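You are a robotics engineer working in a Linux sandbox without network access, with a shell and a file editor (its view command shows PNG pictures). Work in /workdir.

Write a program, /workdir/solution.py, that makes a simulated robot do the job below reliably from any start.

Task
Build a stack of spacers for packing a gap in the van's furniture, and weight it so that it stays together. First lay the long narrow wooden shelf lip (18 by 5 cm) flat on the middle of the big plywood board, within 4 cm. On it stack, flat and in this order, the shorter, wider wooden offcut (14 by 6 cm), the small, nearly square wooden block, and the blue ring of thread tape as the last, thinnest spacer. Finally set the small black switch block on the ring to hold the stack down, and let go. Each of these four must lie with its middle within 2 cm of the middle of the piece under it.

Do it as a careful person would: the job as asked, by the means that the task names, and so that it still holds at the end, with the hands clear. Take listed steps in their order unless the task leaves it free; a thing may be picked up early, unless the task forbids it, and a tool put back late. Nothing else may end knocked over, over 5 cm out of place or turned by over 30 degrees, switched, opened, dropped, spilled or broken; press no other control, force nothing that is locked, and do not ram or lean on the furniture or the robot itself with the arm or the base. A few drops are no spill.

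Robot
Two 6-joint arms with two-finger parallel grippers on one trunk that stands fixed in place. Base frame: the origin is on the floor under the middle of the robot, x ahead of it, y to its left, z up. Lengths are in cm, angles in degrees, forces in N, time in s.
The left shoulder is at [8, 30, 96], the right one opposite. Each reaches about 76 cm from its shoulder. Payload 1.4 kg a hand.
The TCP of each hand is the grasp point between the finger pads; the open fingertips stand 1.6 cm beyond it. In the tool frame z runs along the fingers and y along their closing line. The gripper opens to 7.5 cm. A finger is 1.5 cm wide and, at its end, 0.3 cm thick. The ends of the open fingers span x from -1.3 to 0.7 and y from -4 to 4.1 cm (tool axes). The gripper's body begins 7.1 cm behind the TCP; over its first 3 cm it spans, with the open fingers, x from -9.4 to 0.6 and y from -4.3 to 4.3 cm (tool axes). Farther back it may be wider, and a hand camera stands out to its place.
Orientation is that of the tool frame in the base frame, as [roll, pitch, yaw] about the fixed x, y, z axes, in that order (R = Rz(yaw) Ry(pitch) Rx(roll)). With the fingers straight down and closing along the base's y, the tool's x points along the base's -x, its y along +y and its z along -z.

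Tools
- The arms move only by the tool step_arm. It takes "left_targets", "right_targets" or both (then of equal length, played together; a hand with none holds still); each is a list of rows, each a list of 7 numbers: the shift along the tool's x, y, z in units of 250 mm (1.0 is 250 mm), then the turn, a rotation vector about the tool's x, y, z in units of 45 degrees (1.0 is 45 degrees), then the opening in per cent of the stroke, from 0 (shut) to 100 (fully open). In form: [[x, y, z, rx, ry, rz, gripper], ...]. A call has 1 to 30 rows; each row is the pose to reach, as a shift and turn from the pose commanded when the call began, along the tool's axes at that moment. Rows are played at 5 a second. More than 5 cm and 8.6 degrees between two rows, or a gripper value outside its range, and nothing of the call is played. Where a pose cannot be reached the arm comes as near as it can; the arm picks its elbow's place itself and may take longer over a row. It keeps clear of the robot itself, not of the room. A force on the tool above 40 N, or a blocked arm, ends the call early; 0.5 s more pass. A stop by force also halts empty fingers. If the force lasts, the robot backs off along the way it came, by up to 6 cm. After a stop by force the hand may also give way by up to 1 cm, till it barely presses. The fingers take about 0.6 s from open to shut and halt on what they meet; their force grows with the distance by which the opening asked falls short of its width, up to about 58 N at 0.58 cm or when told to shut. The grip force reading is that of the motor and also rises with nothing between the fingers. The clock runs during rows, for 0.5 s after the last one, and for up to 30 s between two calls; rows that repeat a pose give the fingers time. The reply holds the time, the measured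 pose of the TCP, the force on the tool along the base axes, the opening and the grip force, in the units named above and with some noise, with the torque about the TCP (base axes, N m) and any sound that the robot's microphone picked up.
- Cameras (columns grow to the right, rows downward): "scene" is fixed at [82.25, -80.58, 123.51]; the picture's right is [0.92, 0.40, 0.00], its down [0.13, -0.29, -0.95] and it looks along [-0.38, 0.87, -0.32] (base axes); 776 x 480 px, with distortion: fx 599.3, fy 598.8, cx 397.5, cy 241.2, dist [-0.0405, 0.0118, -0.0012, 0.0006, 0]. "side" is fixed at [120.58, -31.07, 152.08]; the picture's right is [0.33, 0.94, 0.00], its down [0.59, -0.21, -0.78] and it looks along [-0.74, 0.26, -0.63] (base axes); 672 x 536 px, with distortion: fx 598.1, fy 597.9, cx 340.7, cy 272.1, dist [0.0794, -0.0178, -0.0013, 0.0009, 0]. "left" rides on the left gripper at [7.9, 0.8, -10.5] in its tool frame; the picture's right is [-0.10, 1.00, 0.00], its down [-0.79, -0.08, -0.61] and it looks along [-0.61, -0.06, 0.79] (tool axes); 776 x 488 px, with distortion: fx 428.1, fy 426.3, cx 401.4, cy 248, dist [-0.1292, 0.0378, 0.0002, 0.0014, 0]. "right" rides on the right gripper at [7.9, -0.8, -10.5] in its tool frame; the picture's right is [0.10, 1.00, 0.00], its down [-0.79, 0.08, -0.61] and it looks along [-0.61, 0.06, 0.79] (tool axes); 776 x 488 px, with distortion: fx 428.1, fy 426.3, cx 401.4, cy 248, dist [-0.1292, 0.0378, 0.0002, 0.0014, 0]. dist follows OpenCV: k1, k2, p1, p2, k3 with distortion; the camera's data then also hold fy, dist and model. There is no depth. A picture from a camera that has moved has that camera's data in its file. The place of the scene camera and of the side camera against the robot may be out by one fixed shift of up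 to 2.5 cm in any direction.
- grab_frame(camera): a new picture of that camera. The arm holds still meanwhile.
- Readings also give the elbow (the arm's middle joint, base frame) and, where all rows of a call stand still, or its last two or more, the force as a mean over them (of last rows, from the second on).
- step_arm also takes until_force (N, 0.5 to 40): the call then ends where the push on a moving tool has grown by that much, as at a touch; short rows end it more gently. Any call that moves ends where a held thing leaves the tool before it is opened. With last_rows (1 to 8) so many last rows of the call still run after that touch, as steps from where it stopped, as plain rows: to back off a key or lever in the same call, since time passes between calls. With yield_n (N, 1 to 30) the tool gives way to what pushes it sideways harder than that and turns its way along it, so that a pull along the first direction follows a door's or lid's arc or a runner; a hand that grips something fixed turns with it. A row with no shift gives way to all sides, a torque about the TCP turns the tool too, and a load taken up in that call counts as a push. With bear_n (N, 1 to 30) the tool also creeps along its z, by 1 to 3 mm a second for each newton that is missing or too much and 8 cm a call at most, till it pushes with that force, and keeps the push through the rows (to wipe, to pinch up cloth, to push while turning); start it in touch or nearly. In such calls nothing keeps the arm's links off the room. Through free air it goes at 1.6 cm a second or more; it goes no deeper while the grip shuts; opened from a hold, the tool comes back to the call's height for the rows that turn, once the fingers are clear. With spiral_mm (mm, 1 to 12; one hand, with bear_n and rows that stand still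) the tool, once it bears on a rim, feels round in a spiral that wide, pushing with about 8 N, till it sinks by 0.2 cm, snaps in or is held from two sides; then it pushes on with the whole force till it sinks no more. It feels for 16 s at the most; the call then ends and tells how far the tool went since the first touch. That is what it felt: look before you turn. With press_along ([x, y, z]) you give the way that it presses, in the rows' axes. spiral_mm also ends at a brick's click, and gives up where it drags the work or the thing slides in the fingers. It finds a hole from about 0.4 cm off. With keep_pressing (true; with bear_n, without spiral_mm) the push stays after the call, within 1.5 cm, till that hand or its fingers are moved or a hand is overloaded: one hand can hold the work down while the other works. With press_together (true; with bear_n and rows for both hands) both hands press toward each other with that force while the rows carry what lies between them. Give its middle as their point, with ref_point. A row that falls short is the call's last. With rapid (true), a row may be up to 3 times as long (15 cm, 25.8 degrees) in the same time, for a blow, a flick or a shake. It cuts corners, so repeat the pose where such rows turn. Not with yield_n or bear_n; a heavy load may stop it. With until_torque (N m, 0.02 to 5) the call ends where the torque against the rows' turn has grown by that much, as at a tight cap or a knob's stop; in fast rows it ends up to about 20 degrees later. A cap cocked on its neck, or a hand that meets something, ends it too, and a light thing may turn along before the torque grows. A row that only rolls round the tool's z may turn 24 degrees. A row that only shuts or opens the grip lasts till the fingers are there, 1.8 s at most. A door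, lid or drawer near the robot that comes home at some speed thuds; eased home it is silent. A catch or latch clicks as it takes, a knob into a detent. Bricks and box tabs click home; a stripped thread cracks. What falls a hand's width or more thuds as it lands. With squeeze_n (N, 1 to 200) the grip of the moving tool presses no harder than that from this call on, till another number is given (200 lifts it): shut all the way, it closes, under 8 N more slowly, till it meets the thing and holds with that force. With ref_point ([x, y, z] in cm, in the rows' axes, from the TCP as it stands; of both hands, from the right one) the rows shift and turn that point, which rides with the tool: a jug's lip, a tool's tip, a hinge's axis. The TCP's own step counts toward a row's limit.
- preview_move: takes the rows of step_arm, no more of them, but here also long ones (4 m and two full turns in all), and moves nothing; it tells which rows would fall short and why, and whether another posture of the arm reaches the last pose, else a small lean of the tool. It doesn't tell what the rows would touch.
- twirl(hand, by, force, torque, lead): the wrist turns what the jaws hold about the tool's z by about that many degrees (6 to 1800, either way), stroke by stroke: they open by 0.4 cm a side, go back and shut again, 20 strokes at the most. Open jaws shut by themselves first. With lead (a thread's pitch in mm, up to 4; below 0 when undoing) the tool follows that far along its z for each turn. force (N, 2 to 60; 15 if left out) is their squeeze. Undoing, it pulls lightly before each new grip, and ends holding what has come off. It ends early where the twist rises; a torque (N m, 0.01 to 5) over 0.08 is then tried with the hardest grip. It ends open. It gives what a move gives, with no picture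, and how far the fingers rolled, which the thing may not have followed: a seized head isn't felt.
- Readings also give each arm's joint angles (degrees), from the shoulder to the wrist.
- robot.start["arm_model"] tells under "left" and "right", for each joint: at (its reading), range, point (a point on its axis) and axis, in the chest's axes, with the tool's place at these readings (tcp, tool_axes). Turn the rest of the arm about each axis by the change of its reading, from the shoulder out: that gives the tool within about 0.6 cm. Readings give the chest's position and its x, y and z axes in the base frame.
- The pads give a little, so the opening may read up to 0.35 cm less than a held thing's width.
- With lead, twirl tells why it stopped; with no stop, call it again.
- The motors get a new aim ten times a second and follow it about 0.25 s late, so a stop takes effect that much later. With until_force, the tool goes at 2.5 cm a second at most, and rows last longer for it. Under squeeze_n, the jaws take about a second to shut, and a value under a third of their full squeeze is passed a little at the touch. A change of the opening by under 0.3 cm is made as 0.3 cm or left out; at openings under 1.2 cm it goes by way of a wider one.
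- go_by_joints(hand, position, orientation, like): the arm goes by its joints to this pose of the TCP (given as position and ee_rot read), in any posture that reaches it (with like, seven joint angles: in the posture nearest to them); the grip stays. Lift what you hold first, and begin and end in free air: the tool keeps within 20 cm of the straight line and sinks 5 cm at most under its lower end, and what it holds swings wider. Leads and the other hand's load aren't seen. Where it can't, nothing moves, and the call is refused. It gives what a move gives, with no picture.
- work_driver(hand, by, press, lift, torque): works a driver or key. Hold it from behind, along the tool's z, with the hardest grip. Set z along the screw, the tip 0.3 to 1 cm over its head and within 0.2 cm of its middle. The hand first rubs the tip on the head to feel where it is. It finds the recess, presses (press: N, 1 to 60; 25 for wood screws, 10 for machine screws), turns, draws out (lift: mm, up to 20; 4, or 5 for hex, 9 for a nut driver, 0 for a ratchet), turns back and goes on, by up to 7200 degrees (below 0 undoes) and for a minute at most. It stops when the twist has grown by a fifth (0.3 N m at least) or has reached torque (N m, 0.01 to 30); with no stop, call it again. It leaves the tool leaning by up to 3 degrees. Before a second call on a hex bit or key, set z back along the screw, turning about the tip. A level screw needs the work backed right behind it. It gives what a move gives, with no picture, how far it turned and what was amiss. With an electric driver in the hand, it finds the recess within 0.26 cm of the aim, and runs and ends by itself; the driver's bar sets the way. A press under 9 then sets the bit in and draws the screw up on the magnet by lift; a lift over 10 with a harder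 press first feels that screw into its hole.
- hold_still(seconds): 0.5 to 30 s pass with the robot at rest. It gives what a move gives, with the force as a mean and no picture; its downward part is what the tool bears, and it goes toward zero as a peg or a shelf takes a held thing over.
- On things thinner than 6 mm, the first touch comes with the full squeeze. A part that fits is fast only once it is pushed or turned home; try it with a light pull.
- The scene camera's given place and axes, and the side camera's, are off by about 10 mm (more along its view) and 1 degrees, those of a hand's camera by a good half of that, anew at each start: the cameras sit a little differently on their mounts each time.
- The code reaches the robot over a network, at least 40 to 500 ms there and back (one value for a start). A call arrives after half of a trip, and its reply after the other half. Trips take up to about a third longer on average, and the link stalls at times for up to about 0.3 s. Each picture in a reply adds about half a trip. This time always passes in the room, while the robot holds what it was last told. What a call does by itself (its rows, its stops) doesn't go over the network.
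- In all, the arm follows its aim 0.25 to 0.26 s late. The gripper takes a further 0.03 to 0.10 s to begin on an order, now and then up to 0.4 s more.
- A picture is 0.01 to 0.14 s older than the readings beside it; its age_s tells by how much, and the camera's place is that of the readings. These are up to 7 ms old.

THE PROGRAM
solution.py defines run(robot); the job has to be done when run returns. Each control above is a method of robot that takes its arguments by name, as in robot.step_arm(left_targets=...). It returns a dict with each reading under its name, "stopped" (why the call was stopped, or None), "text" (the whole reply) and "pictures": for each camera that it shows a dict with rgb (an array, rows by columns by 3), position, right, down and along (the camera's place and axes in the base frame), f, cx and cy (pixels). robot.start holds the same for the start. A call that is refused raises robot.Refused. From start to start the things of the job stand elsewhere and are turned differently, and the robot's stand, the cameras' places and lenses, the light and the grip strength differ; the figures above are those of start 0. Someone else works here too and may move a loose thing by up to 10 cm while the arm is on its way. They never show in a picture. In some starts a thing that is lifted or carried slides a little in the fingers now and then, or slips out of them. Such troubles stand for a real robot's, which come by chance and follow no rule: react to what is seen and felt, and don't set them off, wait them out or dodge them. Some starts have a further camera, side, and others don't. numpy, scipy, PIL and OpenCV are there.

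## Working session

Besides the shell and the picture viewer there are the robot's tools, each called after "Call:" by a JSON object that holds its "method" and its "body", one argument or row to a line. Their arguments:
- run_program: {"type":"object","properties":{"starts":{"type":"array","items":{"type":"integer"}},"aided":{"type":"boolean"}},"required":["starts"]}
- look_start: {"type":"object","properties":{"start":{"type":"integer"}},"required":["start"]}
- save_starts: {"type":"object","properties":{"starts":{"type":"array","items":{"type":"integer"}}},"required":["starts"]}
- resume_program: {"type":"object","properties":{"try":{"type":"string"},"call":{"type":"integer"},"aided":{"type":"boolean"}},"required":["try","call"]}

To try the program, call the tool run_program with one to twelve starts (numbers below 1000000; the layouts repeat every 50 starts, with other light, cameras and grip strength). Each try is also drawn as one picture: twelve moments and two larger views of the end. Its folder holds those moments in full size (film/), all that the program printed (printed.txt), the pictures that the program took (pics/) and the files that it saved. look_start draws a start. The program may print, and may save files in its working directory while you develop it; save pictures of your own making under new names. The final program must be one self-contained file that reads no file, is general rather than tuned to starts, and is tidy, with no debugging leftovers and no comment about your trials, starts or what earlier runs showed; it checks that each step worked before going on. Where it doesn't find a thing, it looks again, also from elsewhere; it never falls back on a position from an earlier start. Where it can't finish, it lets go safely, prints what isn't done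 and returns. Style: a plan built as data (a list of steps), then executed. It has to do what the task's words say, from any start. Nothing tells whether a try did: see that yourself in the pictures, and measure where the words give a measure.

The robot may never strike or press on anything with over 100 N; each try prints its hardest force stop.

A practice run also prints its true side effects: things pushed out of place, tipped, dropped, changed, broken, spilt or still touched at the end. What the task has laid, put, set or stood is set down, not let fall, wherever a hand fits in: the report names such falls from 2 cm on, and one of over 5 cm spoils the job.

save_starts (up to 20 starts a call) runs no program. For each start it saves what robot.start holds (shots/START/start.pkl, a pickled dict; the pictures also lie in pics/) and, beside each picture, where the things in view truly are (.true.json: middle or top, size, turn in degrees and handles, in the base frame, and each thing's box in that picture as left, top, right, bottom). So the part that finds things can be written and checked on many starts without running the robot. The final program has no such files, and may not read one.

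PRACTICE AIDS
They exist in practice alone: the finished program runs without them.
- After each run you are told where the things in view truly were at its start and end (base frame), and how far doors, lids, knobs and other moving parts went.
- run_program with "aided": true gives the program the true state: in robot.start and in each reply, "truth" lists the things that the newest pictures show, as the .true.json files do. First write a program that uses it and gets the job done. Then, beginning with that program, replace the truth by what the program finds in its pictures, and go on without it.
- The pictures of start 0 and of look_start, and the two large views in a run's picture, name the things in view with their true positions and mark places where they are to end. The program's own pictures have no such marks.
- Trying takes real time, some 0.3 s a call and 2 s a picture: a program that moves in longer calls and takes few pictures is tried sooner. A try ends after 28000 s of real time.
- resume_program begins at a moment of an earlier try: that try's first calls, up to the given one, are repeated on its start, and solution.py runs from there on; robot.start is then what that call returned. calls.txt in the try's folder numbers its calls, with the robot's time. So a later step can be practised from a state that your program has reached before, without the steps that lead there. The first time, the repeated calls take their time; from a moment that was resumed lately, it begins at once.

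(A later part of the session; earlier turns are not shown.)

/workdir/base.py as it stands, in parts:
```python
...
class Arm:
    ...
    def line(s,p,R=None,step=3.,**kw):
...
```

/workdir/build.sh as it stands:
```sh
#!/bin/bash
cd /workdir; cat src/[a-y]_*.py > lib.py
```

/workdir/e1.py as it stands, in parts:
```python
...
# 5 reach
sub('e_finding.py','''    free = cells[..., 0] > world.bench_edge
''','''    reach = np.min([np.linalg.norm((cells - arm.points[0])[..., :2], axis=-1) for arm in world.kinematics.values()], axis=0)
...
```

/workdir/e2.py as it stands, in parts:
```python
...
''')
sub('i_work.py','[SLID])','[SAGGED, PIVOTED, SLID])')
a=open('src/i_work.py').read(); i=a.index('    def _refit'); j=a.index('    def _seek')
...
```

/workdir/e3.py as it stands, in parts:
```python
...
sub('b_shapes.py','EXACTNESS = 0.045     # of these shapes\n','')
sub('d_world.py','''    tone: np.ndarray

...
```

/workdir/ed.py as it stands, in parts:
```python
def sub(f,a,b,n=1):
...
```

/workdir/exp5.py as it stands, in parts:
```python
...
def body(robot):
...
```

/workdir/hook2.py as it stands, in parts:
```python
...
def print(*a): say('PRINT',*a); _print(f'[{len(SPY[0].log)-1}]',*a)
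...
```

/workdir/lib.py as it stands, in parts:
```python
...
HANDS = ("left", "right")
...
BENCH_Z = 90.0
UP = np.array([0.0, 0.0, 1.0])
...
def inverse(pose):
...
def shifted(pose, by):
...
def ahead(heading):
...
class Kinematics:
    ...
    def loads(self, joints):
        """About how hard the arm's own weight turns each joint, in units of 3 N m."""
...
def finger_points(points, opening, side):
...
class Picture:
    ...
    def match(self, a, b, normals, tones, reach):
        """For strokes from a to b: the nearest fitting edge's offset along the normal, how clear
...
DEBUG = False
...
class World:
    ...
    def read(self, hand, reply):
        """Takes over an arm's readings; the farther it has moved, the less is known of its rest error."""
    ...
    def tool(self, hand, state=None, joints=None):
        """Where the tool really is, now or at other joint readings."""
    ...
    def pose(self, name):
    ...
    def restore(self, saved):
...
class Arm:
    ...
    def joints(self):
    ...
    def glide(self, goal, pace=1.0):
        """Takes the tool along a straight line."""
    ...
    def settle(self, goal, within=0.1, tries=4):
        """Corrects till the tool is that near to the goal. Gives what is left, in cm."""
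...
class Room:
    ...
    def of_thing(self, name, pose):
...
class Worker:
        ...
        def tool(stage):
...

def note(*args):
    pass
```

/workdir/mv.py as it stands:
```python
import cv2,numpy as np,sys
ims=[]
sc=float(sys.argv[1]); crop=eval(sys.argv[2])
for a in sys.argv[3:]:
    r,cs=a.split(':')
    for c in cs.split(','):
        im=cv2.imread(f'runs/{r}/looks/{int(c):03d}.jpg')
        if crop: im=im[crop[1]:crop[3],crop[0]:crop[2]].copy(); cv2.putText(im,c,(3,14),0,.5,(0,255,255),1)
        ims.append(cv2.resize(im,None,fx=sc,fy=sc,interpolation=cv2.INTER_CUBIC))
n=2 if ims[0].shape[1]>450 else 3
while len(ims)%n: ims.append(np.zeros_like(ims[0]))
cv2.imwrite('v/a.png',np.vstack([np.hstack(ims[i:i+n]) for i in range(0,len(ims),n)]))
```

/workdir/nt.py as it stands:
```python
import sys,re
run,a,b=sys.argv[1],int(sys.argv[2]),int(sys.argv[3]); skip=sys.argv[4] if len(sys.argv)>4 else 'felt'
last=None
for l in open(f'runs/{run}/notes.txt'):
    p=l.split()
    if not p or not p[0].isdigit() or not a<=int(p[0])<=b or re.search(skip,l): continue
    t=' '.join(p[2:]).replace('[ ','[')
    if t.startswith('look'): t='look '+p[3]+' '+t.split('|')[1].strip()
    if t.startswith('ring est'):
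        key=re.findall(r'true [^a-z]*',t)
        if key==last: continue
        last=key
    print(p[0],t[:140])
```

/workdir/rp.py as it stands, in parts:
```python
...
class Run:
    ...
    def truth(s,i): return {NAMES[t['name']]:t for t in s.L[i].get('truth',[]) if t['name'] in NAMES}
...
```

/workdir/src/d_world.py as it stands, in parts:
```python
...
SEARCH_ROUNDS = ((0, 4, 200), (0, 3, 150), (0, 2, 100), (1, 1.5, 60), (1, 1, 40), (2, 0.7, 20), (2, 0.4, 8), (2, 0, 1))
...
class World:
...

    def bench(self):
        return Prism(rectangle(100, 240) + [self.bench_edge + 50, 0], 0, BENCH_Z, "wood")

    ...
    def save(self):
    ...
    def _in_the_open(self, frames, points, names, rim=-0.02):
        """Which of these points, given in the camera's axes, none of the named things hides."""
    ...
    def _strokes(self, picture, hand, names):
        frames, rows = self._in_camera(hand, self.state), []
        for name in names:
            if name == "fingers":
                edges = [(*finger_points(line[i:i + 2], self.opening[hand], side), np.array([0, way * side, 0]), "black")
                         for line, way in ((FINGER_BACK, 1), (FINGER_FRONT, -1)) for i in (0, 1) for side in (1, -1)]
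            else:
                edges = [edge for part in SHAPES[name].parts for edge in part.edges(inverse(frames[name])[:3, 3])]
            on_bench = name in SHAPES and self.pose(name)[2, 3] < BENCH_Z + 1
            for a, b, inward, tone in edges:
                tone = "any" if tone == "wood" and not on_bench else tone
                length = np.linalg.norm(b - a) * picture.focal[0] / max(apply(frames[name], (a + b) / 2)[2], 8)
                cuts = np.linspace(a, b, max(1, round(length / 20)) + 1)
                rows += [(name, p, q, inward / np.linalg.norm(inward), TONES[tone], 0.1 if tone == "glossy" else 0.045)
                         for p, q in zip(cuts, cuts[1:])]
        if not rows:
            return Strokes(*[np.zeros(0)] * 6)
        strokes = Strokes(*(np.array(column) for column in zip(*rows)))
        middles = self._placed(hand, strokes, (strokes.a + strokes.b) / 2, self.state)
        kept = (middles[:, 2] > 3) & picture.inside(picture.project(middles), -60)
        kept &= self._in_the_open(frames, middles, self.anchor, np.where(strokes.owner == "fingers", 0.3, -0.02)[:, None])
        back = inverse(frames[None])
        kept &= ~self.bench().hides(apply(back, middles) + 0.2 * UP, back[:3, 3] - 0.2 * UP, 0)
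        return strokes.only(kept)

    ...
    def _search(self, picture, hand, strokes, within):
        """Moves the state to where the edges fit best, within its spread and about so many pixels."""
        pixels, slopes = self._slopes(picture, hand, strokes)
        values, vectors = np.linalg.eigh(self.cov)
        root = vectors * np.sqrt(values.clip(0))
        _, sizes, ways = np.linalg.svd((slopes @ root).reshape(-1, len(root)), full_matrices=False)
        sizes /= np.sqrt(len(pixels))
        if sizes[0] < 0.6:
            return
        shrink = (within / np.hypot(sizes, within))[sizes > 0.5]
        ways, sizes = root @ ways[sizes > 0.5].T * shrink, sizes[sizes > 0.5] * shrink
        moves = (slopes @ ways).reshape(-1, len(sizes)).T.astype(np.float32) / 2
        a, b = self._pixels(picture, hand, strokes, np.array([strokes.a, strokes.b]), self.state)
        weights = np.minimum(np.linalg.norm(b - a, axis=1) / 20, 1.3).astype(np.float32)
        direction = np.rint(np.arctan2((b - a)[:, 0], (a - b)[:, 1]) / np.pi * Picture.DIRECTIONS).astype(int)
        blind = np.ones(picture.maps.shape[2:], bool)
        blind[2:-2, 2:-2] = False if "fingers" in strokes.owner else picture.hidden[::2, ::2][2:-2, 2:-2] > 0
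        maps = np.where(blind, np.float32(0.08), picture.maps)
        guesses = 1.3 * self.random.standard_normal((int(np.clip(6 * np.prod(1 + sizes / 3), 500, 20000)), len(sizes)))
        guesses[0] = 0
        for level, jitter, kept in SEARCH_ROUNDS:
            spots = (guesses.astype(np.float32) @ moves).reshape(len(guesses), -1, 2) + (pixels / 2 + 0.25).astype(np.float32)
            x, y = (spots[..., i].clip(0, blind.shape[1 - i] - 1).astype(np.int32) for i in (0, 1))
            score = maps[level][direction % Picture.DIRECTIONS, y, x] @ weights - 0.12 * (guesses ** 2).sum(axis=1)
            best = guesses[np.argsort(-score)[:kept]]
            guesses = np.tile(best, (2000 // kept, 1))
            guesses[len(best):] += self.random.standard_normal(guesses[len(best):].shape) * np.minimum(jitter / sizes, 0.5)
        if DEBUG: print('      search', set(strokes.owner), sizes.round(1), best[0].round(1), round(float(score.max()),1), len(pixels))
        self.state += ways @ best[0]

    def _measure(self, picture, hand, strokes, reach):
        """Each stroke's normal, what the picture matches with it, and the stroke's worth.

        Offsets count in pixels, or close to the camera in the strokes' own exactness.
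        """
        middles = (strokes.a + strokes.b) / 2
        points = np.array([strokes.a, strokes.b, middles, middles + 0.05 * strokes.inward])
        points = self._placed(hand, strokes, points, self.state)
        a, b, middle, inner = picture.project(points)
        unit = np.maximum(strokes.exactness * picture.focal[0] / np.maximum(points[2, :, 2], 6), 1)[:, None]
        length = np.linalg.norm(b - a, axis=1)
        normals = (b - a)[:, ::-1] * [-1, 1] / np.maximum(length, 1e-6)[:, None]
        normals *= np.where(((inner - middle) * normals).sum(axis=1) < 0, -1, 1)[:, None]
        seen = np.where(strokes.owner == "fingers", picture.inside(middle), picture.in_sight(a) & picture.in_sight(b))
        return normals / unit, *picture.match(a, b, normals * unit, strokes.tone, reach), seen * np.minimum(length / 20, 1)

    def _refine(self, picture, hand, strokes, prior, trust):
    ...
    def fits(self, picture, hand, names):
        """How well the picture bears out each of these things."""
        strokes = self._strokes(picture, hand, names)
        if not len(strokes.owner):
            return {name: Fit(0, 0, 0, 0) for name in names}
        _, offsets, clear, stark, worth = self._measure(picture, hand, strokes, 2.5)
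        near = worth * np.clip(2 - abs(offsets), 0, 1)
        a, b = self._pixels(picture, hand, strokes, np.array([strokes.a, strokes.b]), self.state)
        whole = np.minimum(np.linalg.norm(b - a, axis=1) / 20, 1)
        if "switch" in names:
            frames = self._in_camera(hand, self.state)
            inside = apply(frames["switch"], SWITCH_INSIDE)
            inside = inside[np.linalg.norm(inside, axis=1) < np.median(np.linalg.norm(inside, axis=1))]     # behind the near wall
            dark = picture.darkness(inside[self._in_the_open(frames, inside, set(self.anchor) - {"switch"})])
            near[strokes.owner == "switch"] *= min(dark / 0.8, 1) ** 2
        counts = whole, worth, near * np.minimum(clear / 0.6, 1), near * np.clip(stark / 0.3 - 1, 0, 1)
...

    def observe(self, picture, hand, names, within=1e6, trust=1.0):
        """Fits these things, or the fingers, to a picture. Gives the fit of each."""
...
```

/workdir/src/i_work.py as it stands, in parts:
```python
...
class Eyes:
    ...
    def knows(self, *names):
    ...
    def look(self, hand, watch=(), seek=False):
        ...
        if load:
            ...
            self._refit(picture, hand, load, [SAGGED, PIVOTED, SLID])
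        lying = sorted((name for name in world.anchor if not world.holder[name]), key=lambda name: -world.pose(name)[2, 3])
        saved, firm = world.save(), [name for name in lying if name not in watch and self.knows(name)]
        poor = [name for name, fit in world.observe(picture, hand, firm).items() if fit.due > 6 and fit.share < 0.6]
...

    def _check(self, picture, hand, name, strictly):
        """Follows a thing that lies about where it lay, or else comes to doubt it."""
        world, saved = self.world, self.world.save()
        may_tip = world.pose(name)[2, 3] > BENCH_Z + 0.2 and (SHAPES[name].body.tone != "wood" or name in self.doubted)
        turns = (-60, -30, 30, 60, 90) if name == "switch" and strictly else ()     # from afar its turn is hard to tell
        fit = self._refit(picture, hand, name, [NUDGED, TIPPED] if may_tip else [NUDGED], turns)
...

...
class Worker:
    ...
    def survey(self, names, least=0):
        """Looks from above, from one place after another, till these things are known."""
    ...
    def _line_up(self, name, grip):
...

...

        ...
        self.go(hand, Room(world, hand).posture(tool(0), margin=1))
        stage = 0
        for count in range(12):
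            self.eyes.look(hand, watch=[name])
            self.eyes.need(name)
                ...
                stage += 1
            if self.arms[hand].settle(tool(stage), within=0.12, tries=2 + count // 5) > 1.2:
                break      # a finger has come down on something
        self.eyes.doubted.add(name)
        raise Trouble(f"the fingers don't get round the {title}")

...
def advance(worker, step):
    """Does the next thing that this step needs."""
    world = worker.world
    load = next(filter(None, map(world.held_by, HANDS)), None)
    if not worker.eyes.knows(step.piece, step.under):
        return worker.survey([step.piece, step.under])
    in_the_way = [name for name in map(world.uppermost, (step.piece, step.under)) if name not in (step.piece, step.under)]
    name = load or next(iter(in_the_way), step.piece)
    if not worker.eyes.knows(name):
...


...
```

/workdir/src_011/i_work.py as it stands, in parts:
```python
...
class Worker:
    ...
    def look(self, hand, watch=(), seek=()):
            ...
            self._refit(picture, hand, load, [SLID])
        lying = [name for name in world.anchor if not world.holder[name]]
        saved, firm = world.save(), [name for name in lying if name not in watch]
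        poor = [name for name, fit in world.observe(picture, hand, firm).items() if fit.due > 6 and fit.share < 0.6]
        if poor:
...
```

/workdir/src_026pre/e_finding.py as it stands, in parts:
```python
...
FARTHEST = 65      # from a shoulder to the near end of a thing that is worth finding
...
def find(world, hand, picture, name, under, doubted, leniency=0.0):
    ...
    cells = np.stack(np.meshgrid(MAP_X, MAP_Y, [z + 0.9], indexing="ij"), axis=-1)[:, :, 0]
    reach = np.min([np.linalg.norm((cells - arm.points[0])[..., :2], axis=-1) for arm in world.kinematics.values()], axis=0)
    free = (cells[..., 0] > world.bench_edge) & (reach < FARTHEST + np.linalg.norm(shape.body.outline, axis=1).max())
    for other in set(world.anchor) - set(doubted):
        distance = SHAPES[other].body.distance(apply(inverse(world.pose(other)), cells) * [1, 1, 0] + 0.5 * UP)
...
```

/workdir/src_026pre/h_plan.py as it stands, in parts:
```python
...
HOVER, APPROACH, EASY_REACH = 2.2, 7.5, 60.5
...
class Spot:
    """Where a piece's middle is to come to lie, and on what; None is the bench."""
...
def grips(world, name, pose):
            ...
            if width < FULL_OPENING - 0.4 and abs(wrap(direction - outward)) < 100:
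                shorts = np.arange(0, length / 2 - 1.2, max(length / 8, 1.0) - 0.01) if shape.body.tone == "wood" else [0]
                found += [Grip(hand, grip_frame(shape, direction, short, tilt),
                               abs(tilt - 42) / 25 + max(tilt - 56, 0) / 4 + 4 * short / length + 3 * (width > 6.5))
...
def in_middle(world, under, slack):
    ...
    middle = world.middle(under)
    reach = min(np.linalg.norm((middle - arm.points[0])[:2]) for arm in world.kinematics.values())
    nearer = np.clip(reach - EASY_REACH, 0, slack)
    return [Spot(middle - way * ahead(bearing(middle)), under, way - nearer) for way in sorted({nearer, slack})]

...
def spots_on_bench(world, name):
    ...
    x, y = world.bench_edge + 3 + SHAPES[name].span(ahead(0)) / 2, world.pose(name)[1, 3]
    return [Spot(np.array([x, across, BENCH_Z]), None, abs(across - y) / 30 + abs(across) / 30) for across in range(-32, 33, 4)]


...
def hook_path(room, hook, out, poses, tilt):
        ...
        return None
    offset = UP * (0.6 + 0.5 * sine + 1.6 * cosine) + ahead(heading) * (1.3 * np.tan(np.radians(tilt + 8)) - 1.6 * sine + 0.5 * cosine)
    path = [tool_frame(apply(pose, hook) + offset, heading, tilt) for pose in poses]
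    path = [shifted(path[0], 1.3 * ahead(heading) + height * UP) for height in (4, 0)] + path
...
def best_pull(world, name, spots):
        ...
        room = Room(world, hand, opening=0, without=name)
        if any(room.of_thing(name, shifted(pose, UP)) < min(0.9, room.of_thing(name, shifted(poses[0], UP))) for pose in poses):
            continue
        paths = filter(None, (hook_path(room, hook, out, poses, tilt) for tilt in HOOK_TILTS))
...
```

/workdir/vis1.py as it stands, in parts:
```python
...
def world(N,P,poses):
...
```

View /workdir/runs/027_start36/film.png

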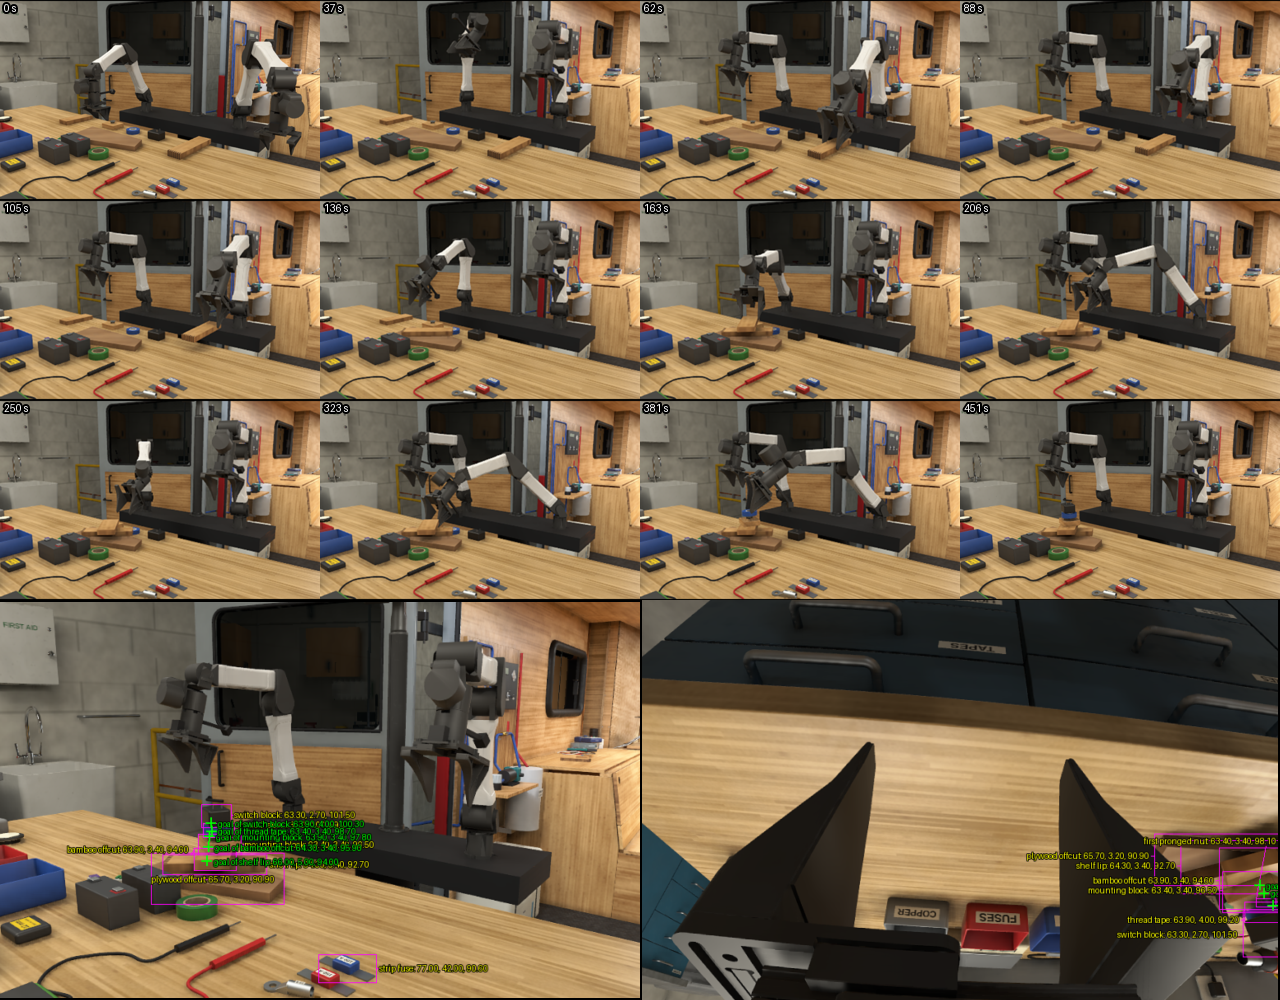

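```bash
cd /workdir; cat > d6.py <<'E'
import sys,rp
from rp import *
R=Run(sys.argv[1]); n=sys.argv[2]; h=sys.argv[3]
for i in range(int(sys.argv[4]),int(sys.argv[5])):
    w=R.w; b=pickle.loads(R.L[i+1]['before']); w.restore(b['saved']); w.joints,w.loads,w.opening,w.given_seat=b['joints'],b['loads'],b['opening'],b['given_seat']
    t=w.tool(h); rel=inverse(t)@w.pose(n)
    cmd=b['arms'][h]['aim']
    print(i,R.L[i]['call'][:4],'tool',t[:3,3].round(2),'thing in tool',rel[:3,3].round(2),'aim-j',(cmd-w.joints[h]).round(1),'F',R.L[i].get(h+'_ft_force'),R.truth(i).get(n,{}).get('centre',''))
E
python3 d6.py 027_start36 block left 114 122; python3 d6.py 027_start36 block right 134 139;python3 d6.py 027_start36 block left 158 165; python3 d6.py 027_start7 block right 129 136; python3 mv.py 0.5 None 027_start36:117,135,159 027_start7:132
```

```text
114 grab tool [46.66 -7.25 96.42] thing in tool [1.19 0.35 8.93] aim-j [-0.1 -0.9  0.6 -0.6  0.3 -0.3] F None [53.0, -7.0, 90.9]
115 step tool [49.86 -6.92 93.83] thing in tool [1.11 0.01 4.82] aim-j [-0.1  0.7 -0.7 -0.4 -0.2 -0.3] F [-4.7, 4.9, -0.3] [53.0, -7.0, 90.9]
116 step tool [49.82 -7.14 93.88] thing in tool [1.14 0.22 4.87] aim-j [ 0.   0.6 -0.3  0.2  0.  -0.3] F [-3.2, 4.1, -0.3] [53.0, -7.0, 90.9]
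117 grab tool [49.85 -7.11 94.01] thing in tool [1.3  0.08 4.88] aim-j [ 0.   0.6 -0.3  0.2  0.  -0.3] F None [53.0, -7.0, 90.9]
118 step tool [52.84 -7.47 93.21] thing in tool [2.55 0.47 1.93] aim-j [-0.2  1.4 -0.1  1.1 -0.9  0.2] F [-5.2, 4.2, 1.1] [53.0, -7.0, 90.9]
119 step tool [52.86 -7.45 93.19] thing in tool [2.54 0.45 1.9 ] aim-j [-0.2  1.7  0.5  1.9 -1.1  0.6] F [-0.5, 0.1, 3.4] [53.0, -7.0, 90.9]
120 step tool [49.18 -7.38 95.54] thing in tool [2.29 0.46 6.27] aim-j [ 0.2 -0.9  0.1  0.7  0.5  0.5] F [4.2, -5.6, -1.3] [53.0, -7.0, 90.9]
121 step tool [ 37.42   9.   123.55] thing in tool [-20.23  11.35  32.96] aim-j [ 0.2 -0.2 -0.7  0.5  0.2 -0.2] F [-0.1, 3.4, -6.0] [53.0, -7.0, 90.9]
134 step tool [49.62 -6.86 93.46] thing in tool [ 1.18 -0.18  4.69] aim-j [-0.2  0.7 -0.7  0.6 -0.   0.1] F [-3.2, -2.9, -0.5] [53.0, -7.0, 90.9]
135 grab tool [49.67 -6.9  93.48] thing in tool [ 1.22 -0.13  4.66] aim-j [-0.2  0.7 -0.7  0.6 -0.   0.1] F None [53.0, -7.0, 90.9]
136 step tool [52.86 -6.69 93.14] thing in tool [ 2.67 -0.42  1.63] aim-j [-0.4  1.8 -1.   1.9 -0.8  0.2] F [-3.8, -2.0, 1.5] [53.0, -7.0, 90.9]
137 step tool [52.94 -6.67 93.08] thing in tool [ 2.65 -0.44  1.54] aim-j [-0.4  1.7  0.3  2.5 -0.9  0.5] F [-1.4, 0.1, 3.9] [53.0, -7.0, 90.9]
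138 step tool [49.11 -6.73 95.28] thing in tool [ 2.72 -0.41  5.96] aim-j [ 0.1 -0.4 -0.1  1.   0.4  0.6] F [4.7, 2.4, -0.3] [53.0, -7.0, 90.9]
158 step tool [49.74 -7.03 93.72] thing in tool [ 0.93 -0.01  4.86] aim-j [-0.3  0.6 -0.4 -0.4  0.2 -0.2] F [-6.3, 10.2, -2.2] [53.0, -7.0, 90.9]
159 grab tool [49.77 -7.09 93.79] thing in tool [1.   0.06 4.88] aim-j [-0.3  0.6 -0.4 -0.4  0.2 -0.2] F None [53.0, -7.0, 90.9]
160 step tool [52.25 -6.97 91.75] thing in tool [ 0.9  -0.06  1.67] aim-j [-0.2  0.9 -0.8 -0.3 -0.3 -0.4] F [-4.6, 3.5, -0.3] [53.0, -7.0, 90.9]
161 step tool [52.43 -6.95 91.78] thing in tool [ 1.04 -0.09  1.55] aim-j [-0.1  0.8 -0.6 -0.3  0.3 -0.1] F [-5.0, 4.1, -0.3] [53.0, -7.0, 90.9]
162 grab tool [52.41 -6.96 91.8 ] thing in tool [ 1.05 -0.07  1.58] aim-j [-0.1  0.8 -0.6 -0.3  0.3 -0.1] F None [53.0, -7.0, 90.9]
163 step tool [52.59 -6.98 91.8 ] thing in tool [ 1.17 -0.06  1.43] aim-j [-0.1  0.4  0.  -0.4  0.1 -0.1] F [-2.5, 1.2, 1.1] [53.1, -7.1, 91.0]
164 step tool [52.6  -6.98 91.8 ] thing in tool [ 1.17 -0.    1.42] aim-j [-0.   0.3  0.1 -0.4  0.1 -0.1] F [-1.7, 1.1, 0.3] [53.1, -7.1, 91.0]
129 grab tool [ 49.79 -11.56  93.66] thing in tool [ 1.23 -0.2   4.64] aim-j [-0.2  0.4 -0.2 -0.1 -0.1 -0.2] F None [53.0, -12.0, 90.9]
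130 step tool [ 49.62 -11.82  93.58] thing in tool [1.08 0.1  4.73] aim-j [-0.2 -0.7  0.1  0.3  0.3  0.2] F [2.8, 2.4, -1.5] [53.0, -12.0, 90.9]
131 step tool [ 49.55 -11.56  93.54] thing in tool [ 0.99 -0.19  4.77] aim-j [ 0.1  0.6 -0.7  0.1 -0.1 -0.2] F [-4.1, -2.5, -0.6] [53.0, -12.0, 90.9]
132 grab tool [ 49.59 -11.59  93.54] thing in tool [ 1.05 -0.02  4.68] aim-j [ 0.1  0.6 -0.7  0.1 -0.1 -0.2] F None [53.0, -12.0, 90.9]
133 step tool [ 52.88 -11.32  93.15] thing in tool [ 2.68 -0.33  1.64] aim-j [-0.3  1.3 -0.   1.2 -0.5  0.1] F [-3.1, -0.8, 1.9] [53.0, -12.0, 90.9]
134 step tool [ 52.93 -11.37  93.13] thing in tool [ 2.69 -0.29  1.58] aim-j [-0.2  1.4  0.9  1.6 -0.6  0.6] F [-1.2, -0.2, 2.7] [53.0, -12.0, 90.9]
135 step tool [ 49.24 -11.39  95.65] thing in tool [ 2.9  -0.28  6.03] aim-j [ 0.3 -0.8  0.4  0.8  0.4  0.3] F [4.1, 1.0, 1.1] [53.0, -12.0, 90.9]
```

View /workdir/v/a.png

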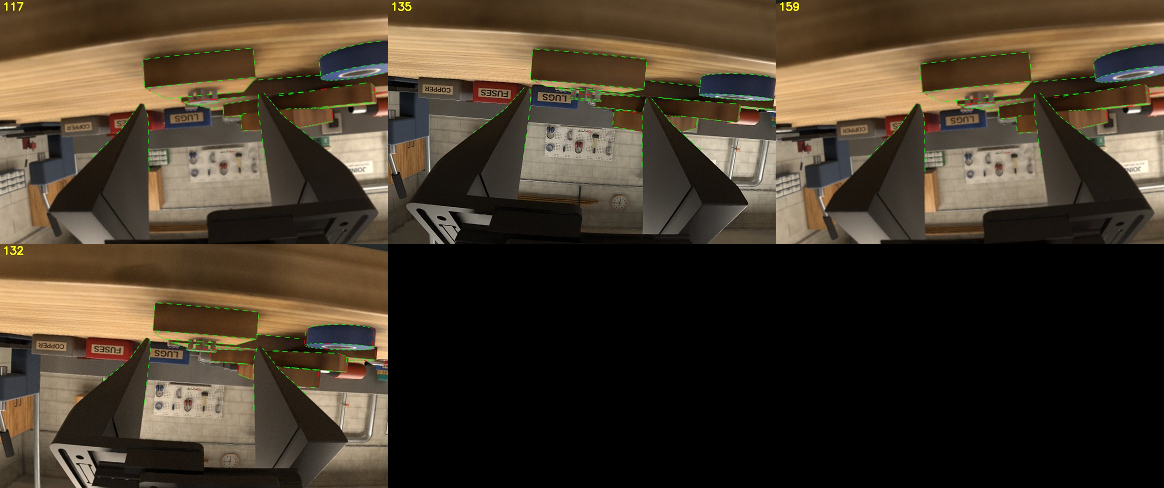

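```bash
cd /workdir; python3 - <<'E'
import glob,re,numpy as np
for f in sorted(glob.glob('runs/02[12357]*/notes.txt')):
    cur=None
    for l in open(f):
        if ' GRIP ' in l:
            cur=None
            if 'GRIP block' in l:
                m=re.search(r'block (\w+) at \[(.*)\] yaw (\S+) hd (\S+) tilt (\S+)',l); x=float(m[2].split()[0])
                wide=abs((float(m[3])-float(m[4])+90)%180-90)>45
                if wide: cur=f"{f[6:-10]} {m[1][0]} x{x:.0f} hd{m[4]} t{m[5]}:"
        elif cur and 'lineup' in l:
            m=re.search(r'lineup (\S+) \[(.*)\] (\S+)',l); cur+=f" {m[1]}/{float(m[2].split()[1]):.2f}" if float(m[1])<5 else ''
        elif cur and ('gripped' in l or 'PRINT' in l): print(cur,'OK' if 'gripped' in l else 'FAIL'); cur=None
E
grep -h "GRIP block" runs/02[12357]*/notes.txt | wc -l
```

```text
21_start10 l x53 hd-0 t52: FAIL
21_start10 l x53 hd-0 t52: OK
21_start12 l x53 hd-0 t49: OK
21_start6 l x53 hd-0 t52: OK
22_start20 r x53 hd-0 t55: 3.2/0.26 3.2/0.03 0/0.16 OK
22_start26 l x53 hd-0 t55: 3.2/-0.17 3.2/-0.12 0/-0.11 0/-0.11 0/-0.03 OK
23_start20 r x53 hd-0 t55: 3.2/0.25 3.2/0.06 0/0.14 0/-0.06 OK
23_start29 r x53 hd-0 t49: 3.2/0.38 3.2/0.00 0/0.06 0/-0.02 OK
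25_start26 l x53 hd-0 t55: 3.2/-0.38 3.2/-0.33 3.2/0.12 0/-0.13 OK
25_start29 r x53 hd-0 t49: 3.2/0.21 3.2/0.03 0/0.12 OK
25_start32 r x48 hd0 t49: 3.2/0.14 3.2/-0.17 3.2/-0.05 0/0.10 OK
25_start33 r x48 hd-0 t46: 3.2/0.34 3.2/0.14 3.2/0.05 0/-0.02 OK
27_start20 r x53 hd-0 t55: 3.2/0.25 3.2/-0.10 0/0.06 OK
27_start32 r x48 hd0 t49: 3.2/0.21 3.2/-0.06 0/0.10 OK
27_start35 r x53 hd-0 t52: 3.2/0.11 0/0.19 0/0.10 OK
27_start36 l x53 hd-0 t52: 3.2/-0.04 FAIL
27_start36 r x53 hd-0 t58: 3.2/0.13 FAIL
27_start36 l x53 hd-0 t52: 3.2/-0.07 0/0.07 OK
27_start7 r x53 hd-0 t55: 3.2/0.17 3.2/-0.01 FAIL
27_start7 r x53 hd-0 t55: 3.2/-0.01 0/0.07 OK
47
```

```bash
cd /workdir; python3 - <<'E'
from ed import sub
sub('i_work.py','''        stage = 0
        for count in range(12):
''','''        stage, bumps = 0, 0
        for count in range(14):
''')
sub('i_work.py','''            if self.arms[hand].settle(tool(stage), within=0.12, tries=2 + count // 5) > 1.2:
                break      # a finger has come down on something
''','''            if self.arms[hand].settle(tool(stage), within=0.12, tries=2 + count // 5) > 1:
                stage, bumps = max(stage - 1, 0), bumps + 1      # a finger has come down on something
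                if bumps == 3:
                    break
                self.arms[hand].glide(shifted(tool(stage), 0.5 * UP))
                self.arms[hand].settle(tool(stage), within=0.12, tries=2)
''')
E
python3 nt.py 027_start38 56 100 felt| cut -c1-150; python3 nt.py 027_start38 136 170 felt| cut -c1-150
```

```text
58 look r off=34/39 N34/39
58 lineup 3.2 [-0.2 -0.06 0.02] 0.4
61 look r off=36/36
61 lineup 0 [-0.11 -0.01 -0. ] 0.1
63 gripped offcut 5.94 of 5.97
65 STOPPED stopped in row 6 (right hand): the held thing left the tool; the commanded pose is now the measured one
67 PRINT Trouble: the right arm was stopped: stopped in row 6 (right hand): the held thing left the tool; the commanded pose is now the measure
68 PRINT Trouble: the offcut has slipped out of the fingers
75 look l 
82 look r 
88 look l 
93 look r 
93 GRIP offcut right at [56.59 -30.18 90. ] yaw 0 hd 0 tilt 55 short 4.2 edge 42.0
96 look r off=29/29
96 lineup 7.5 [0.05 0.04 0.01] 0.4
99 look r off=36/36
99 lineup 3.2 [-0.21 0.06 0.07] 0.5
136 look l blo=33/38 N34/38
136 lineup 3.2 [0.11 0.16 0.24] 0.4
139 look l blo=39/41
139 lineup 0 [0.27 -0.09 0.3 ] 0.2
142 look l blo=39/41
142 lineup 0 [-0.16 0.01 -0.07] 0.2
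144 gripped block 5.91 of 5.97
146 STOPPED stopped in row 9 (left hand): the held thing left the tool; the commanded pose is now the measured one
148 PRINT Trouble: the left arm was stopped: stopped in row 9 (left hand): the held thing left the tool; the commanded pose is now the measured 
149 PRINT Trouble: the small block has slipped out of the fingers
153 look l 
153 GRIP block right at [47.58 -4.26 90. ] yaw 86 hd 86 tilt 49 short 2.6 edge 42.0
159 look r blo=27/30 N27/30
159 lineup 7.5 [-0.06 -0.35 -0.09] 1.2
162 look r blo=37/38
162 lineup 3.2 [-0.03 -0.15 0.02] 0.2
165 look r blo=37/41 N38/41
165 lineup 0 [-0.02 -0.01 -0.04] 0.2
167 gripped block 5.91 of 5.97
170 look r blo=32/33
```

```bash
cd /workdir; cat > final.sh <<'E'
#!/bin/bash
cd /workdir; ./build.sh
python3 - <<'P'
import re
s=open('lib.py').read()
s=s[:s.index('def note(*args)')].rstrip()+'\n'
s=''.join(l for l in s.splitlines(True) if not re.match(r'\s*(note\(|if DEBUG|DEBUG =)',l))
open('final.py','w').write(s)
P
python3 -m py_compile final.py
E
chmod +x final.sh; ./final.sh; wc final.py; awk 'length>120{print FILENAME":"FNR": "length}' src/* | grep -v XXX | tr '\n' ' '; python3 -m pyflakes final.py 2>&1 | head; python3 -m pycodestyle --max-line-length=120 final.py 2>&1 | head -3
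```

```text
 1799 10693 90570 final.py
src/d_world.py:212: 121 src/d_world.py:228: 122 src/d_world.py:266: 126 src/d_world.py:271: 123 src/d_world.py:272: 135 src/d_world.py:289: 123 src/d_world.py:319: 130 src/e_finding.py:92: 124 src/h_plan.py:49: 122 src/h_plan.py:149: 128 src/h_plan.py:184: 135 src/h_plan.py:195: 128 src/i_work.py:61: 123 src/i_work.py:97: 123 src/i_work.py:418: 122 
python3.13: No module named pyflakes
python3.13: No module named pycodestyle
```

```bash
cd /workdir; python3 - <<'E'
from ed import sub
sub('d_world.py','''                edges = [(*finger_points(line[i:i + 2], self.opening[hand], side), np.array([0, way * side, 0]), "black")
''','''                edges = [(*finger_points(line[i:i + 2], self.opening[hand], side), np.r_[0, way * side, 0], "black")
''')
sub('d_world.py','''        kept &= self._in_the_open(frames, middles, self.anchor, np.where(strokes.owner == "fingers", 0.3, -0.02)[:, None])
''','''        rims = np.where(strokes.owner == "fingers", 0.3, -0.02)[:, None]
        kept &= self._in_the_open(frames, middles, self.anchor, rims)
''')
sub('d_world.py','''        for level, jitter, kept in SEARCH_ROUNDS:
            spots = (guesses.astype(np.float32) @ moves).reshape(len(guesses), -1, 2) + (pixels / 2 + 0.25).astype(np.float32)
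''','''        unmoved = (pixels / 2 + 0.25).astype(np.float32)
        for level, jitter, kept in SEARCH_ROUNDS:
            spots = unmoved + (guesses.astype(np.float32) @ moves).reshape(len(guesses), -1, 2)
''')
sub('d_world.py','''            guesses[len(best):] += self.random.standard_normal(guesses[len(best):].shape) * np.minimum(jitter / sizes, 0.5)
''','''            copies = guesses[len(best):]
            copies += self.random.standard_normal(copies.shape) * np.minimum(jitter / sizes, 0.5)
''')
sub('d_world.py','''        return normals / unit, *picture.match(a, b, normals * unit, strokes.tone, reach), seen * np.minimum(length / 20, 1)
''','''        worth = seen * np.minimum(length / 20, 1)
        return normals / unit, *picture.match(a, b, normals * unit, strokes.tone, reach), worth
''')
sub('d_world.py','''            inside = inside[np.linalg.norm(inside, axis=1) < np.median(np.linalg.norm(inside, axis=1))]     # behind the near wall
''','''            depths = np.linalg.norm(inside, axis=1)
            inside = inside[depths < np.median(depths)]     # what lies behind the near wall
''')
sub('e_finding.py','''    reach = np.min([np.linalg.norm((cells - arm.points[0])[..., :2], axis=-1) for arm in world.kinematics.values()], axis=0)
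    free = (cells[..., 0] > world.bench_edge) & (reach < FARTHEST + np.linalg.norm(shape.body.outline, axis=1).max())
''','''    radius = np.linalg.norm(shape.body.outline, axis=1).max()
    free = (cells[..., 0] > world.bench_edge) & (world.reach_to(cells) < FARTHEST + radius)
''')
sub('d_world.py','''    def bench(self):
''','''    def reach_to(self, points):
        """How far out the points lie from the nearer shoulder."""
        shoulders = [arm.points[0] for arm in self.kinematics.values()]
        return np.min([np.linalg.norm((points - shoulder)[..., :2], axis=-1) for shoulder in shoulders], axis=0)

    def bench(self):
''')
sub('h_plan.py','''    reach = min(np.linalg.norm((middle - arm.points[0])[:2]) for arm in world.kinematics.values())
    nearer = np.clip(reach - EASY_REACH, 0, slack)
''','''    nearer = np.clip(world.reach_to(middle) - EASY_REACH, 0, slack)
''')
sub('h_plan.py','''                shorts = np.arange(0, length / 2 - 1.2, max(length / 8, 1.0) - 0.01) if shape.body.tone == "wood" else [0]
''','''                most = length / 2 - 1.2 if shape.body.tone == "wood" else 0.1
                shorts = np.arange(0, most, max(length / 8, 1.0) - 0.01)
''')
sub('h_plan.py','''    return [Spot(np.array([x, across, BENCH_Z]), None, abs(across - y) / 30 + abs(across) / 30) for across in range(-32, 33, 4)]
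''','''    return [Spot(np.array([x, across, BENCH_Z]), None, (abs(across - y) + abs(across)) / 30)
            for across in range(-32, 33, 4)]
''')
sub('h_plan.py','''    offset = UP * (0.6 + 0.5 * sine + 1.6 * cosine) + ahead(heading) * (1.3 * np.tan(np.radians(tilt + 8)) - 1.6 * sine + 0.5 * cosine)
''','''    behind = 1.3 * np.tan(np.radians(tilt + 8)) - 1.6 * sine + 0.5 * cosine
    offset = UP * (0.6 + 0.5 * sine + 1.6 * cosine) + behind * ahead(heading)
''')
sub('h_plan.py','''        if any(room.of_thing(name, shifted(pose, UP)) < min(0.9, room.of_thing(name, shifted(poses[0], UP))) for pose in poses):
''','''        rooms = [room.of_thing(name, shifted(pose, UP)) for pose in poses]
        if min(rooms) < min(0.9, rooms[0]):
''')
sub('i_work.py','''        lying = sorted((name for name in world.anchor if not world.holder[name]), key=lambda name: -world.pose(name)[2, 3])
''','''        lying = [name for name in world.anchor if not world.holder[name]]
        lying.sort(key=lambda name: -world.pose(name)[2, 3])
''')
sub('i_work.py','''        world, saved = self.world, self.world.save()
        first = world.observe(picture, hand, [name])[name]
''','''        world, saved = self.world, self.world.save()
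        first = world.observe(picture, hand, [name])[name]
''')
sub('i_work.py','''    in_the_way = [name for name in map(world.uppermost, (step.piece, step.under)) if name not in (step.piece, step.under)]
''','''    in_the_way = [name for name in map(world.uppermost, pair) if name not in pair]
''')
sub('i_work.py','''    world = worker.world
    load = next(filter(None, map(world.held_by, HANDS)), None)
    if not worker.eyes.knows(step.piece, step.under):
        return worker.survey([step.piece, step.under])
''','''    world, pair = worker.world, (step.piece, step.under)
    load = next(filter(None, map(world.held_by, HANDS)), None)
    if not worker.eyes.knows(*pair):
        return worker.survey(pair)
''')
E
./final.sh; awk 'length>120{print FNR": "$0}' final.py
```

```text
1466:         """Fits a thing as it was known, and as if it had moved, in ever less likely ways. Keeps and gives the best fit."""
```

```bash
cd /workdir; python3 - <<'E'
from ed import sub
sub('i_work.py','''"""Fits a thing as it was known, and as if it had moved, in ever less likely ways. Keeps and gives the best fit."""''','''"""Fits a thing as it was known, and as if it had moved in ever less likely ways. Gives the best fit."""''')
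E
./final.sh; ./mk.sh; rm -rf src_028; cp -r src src_028
```

```text
(no output)
```

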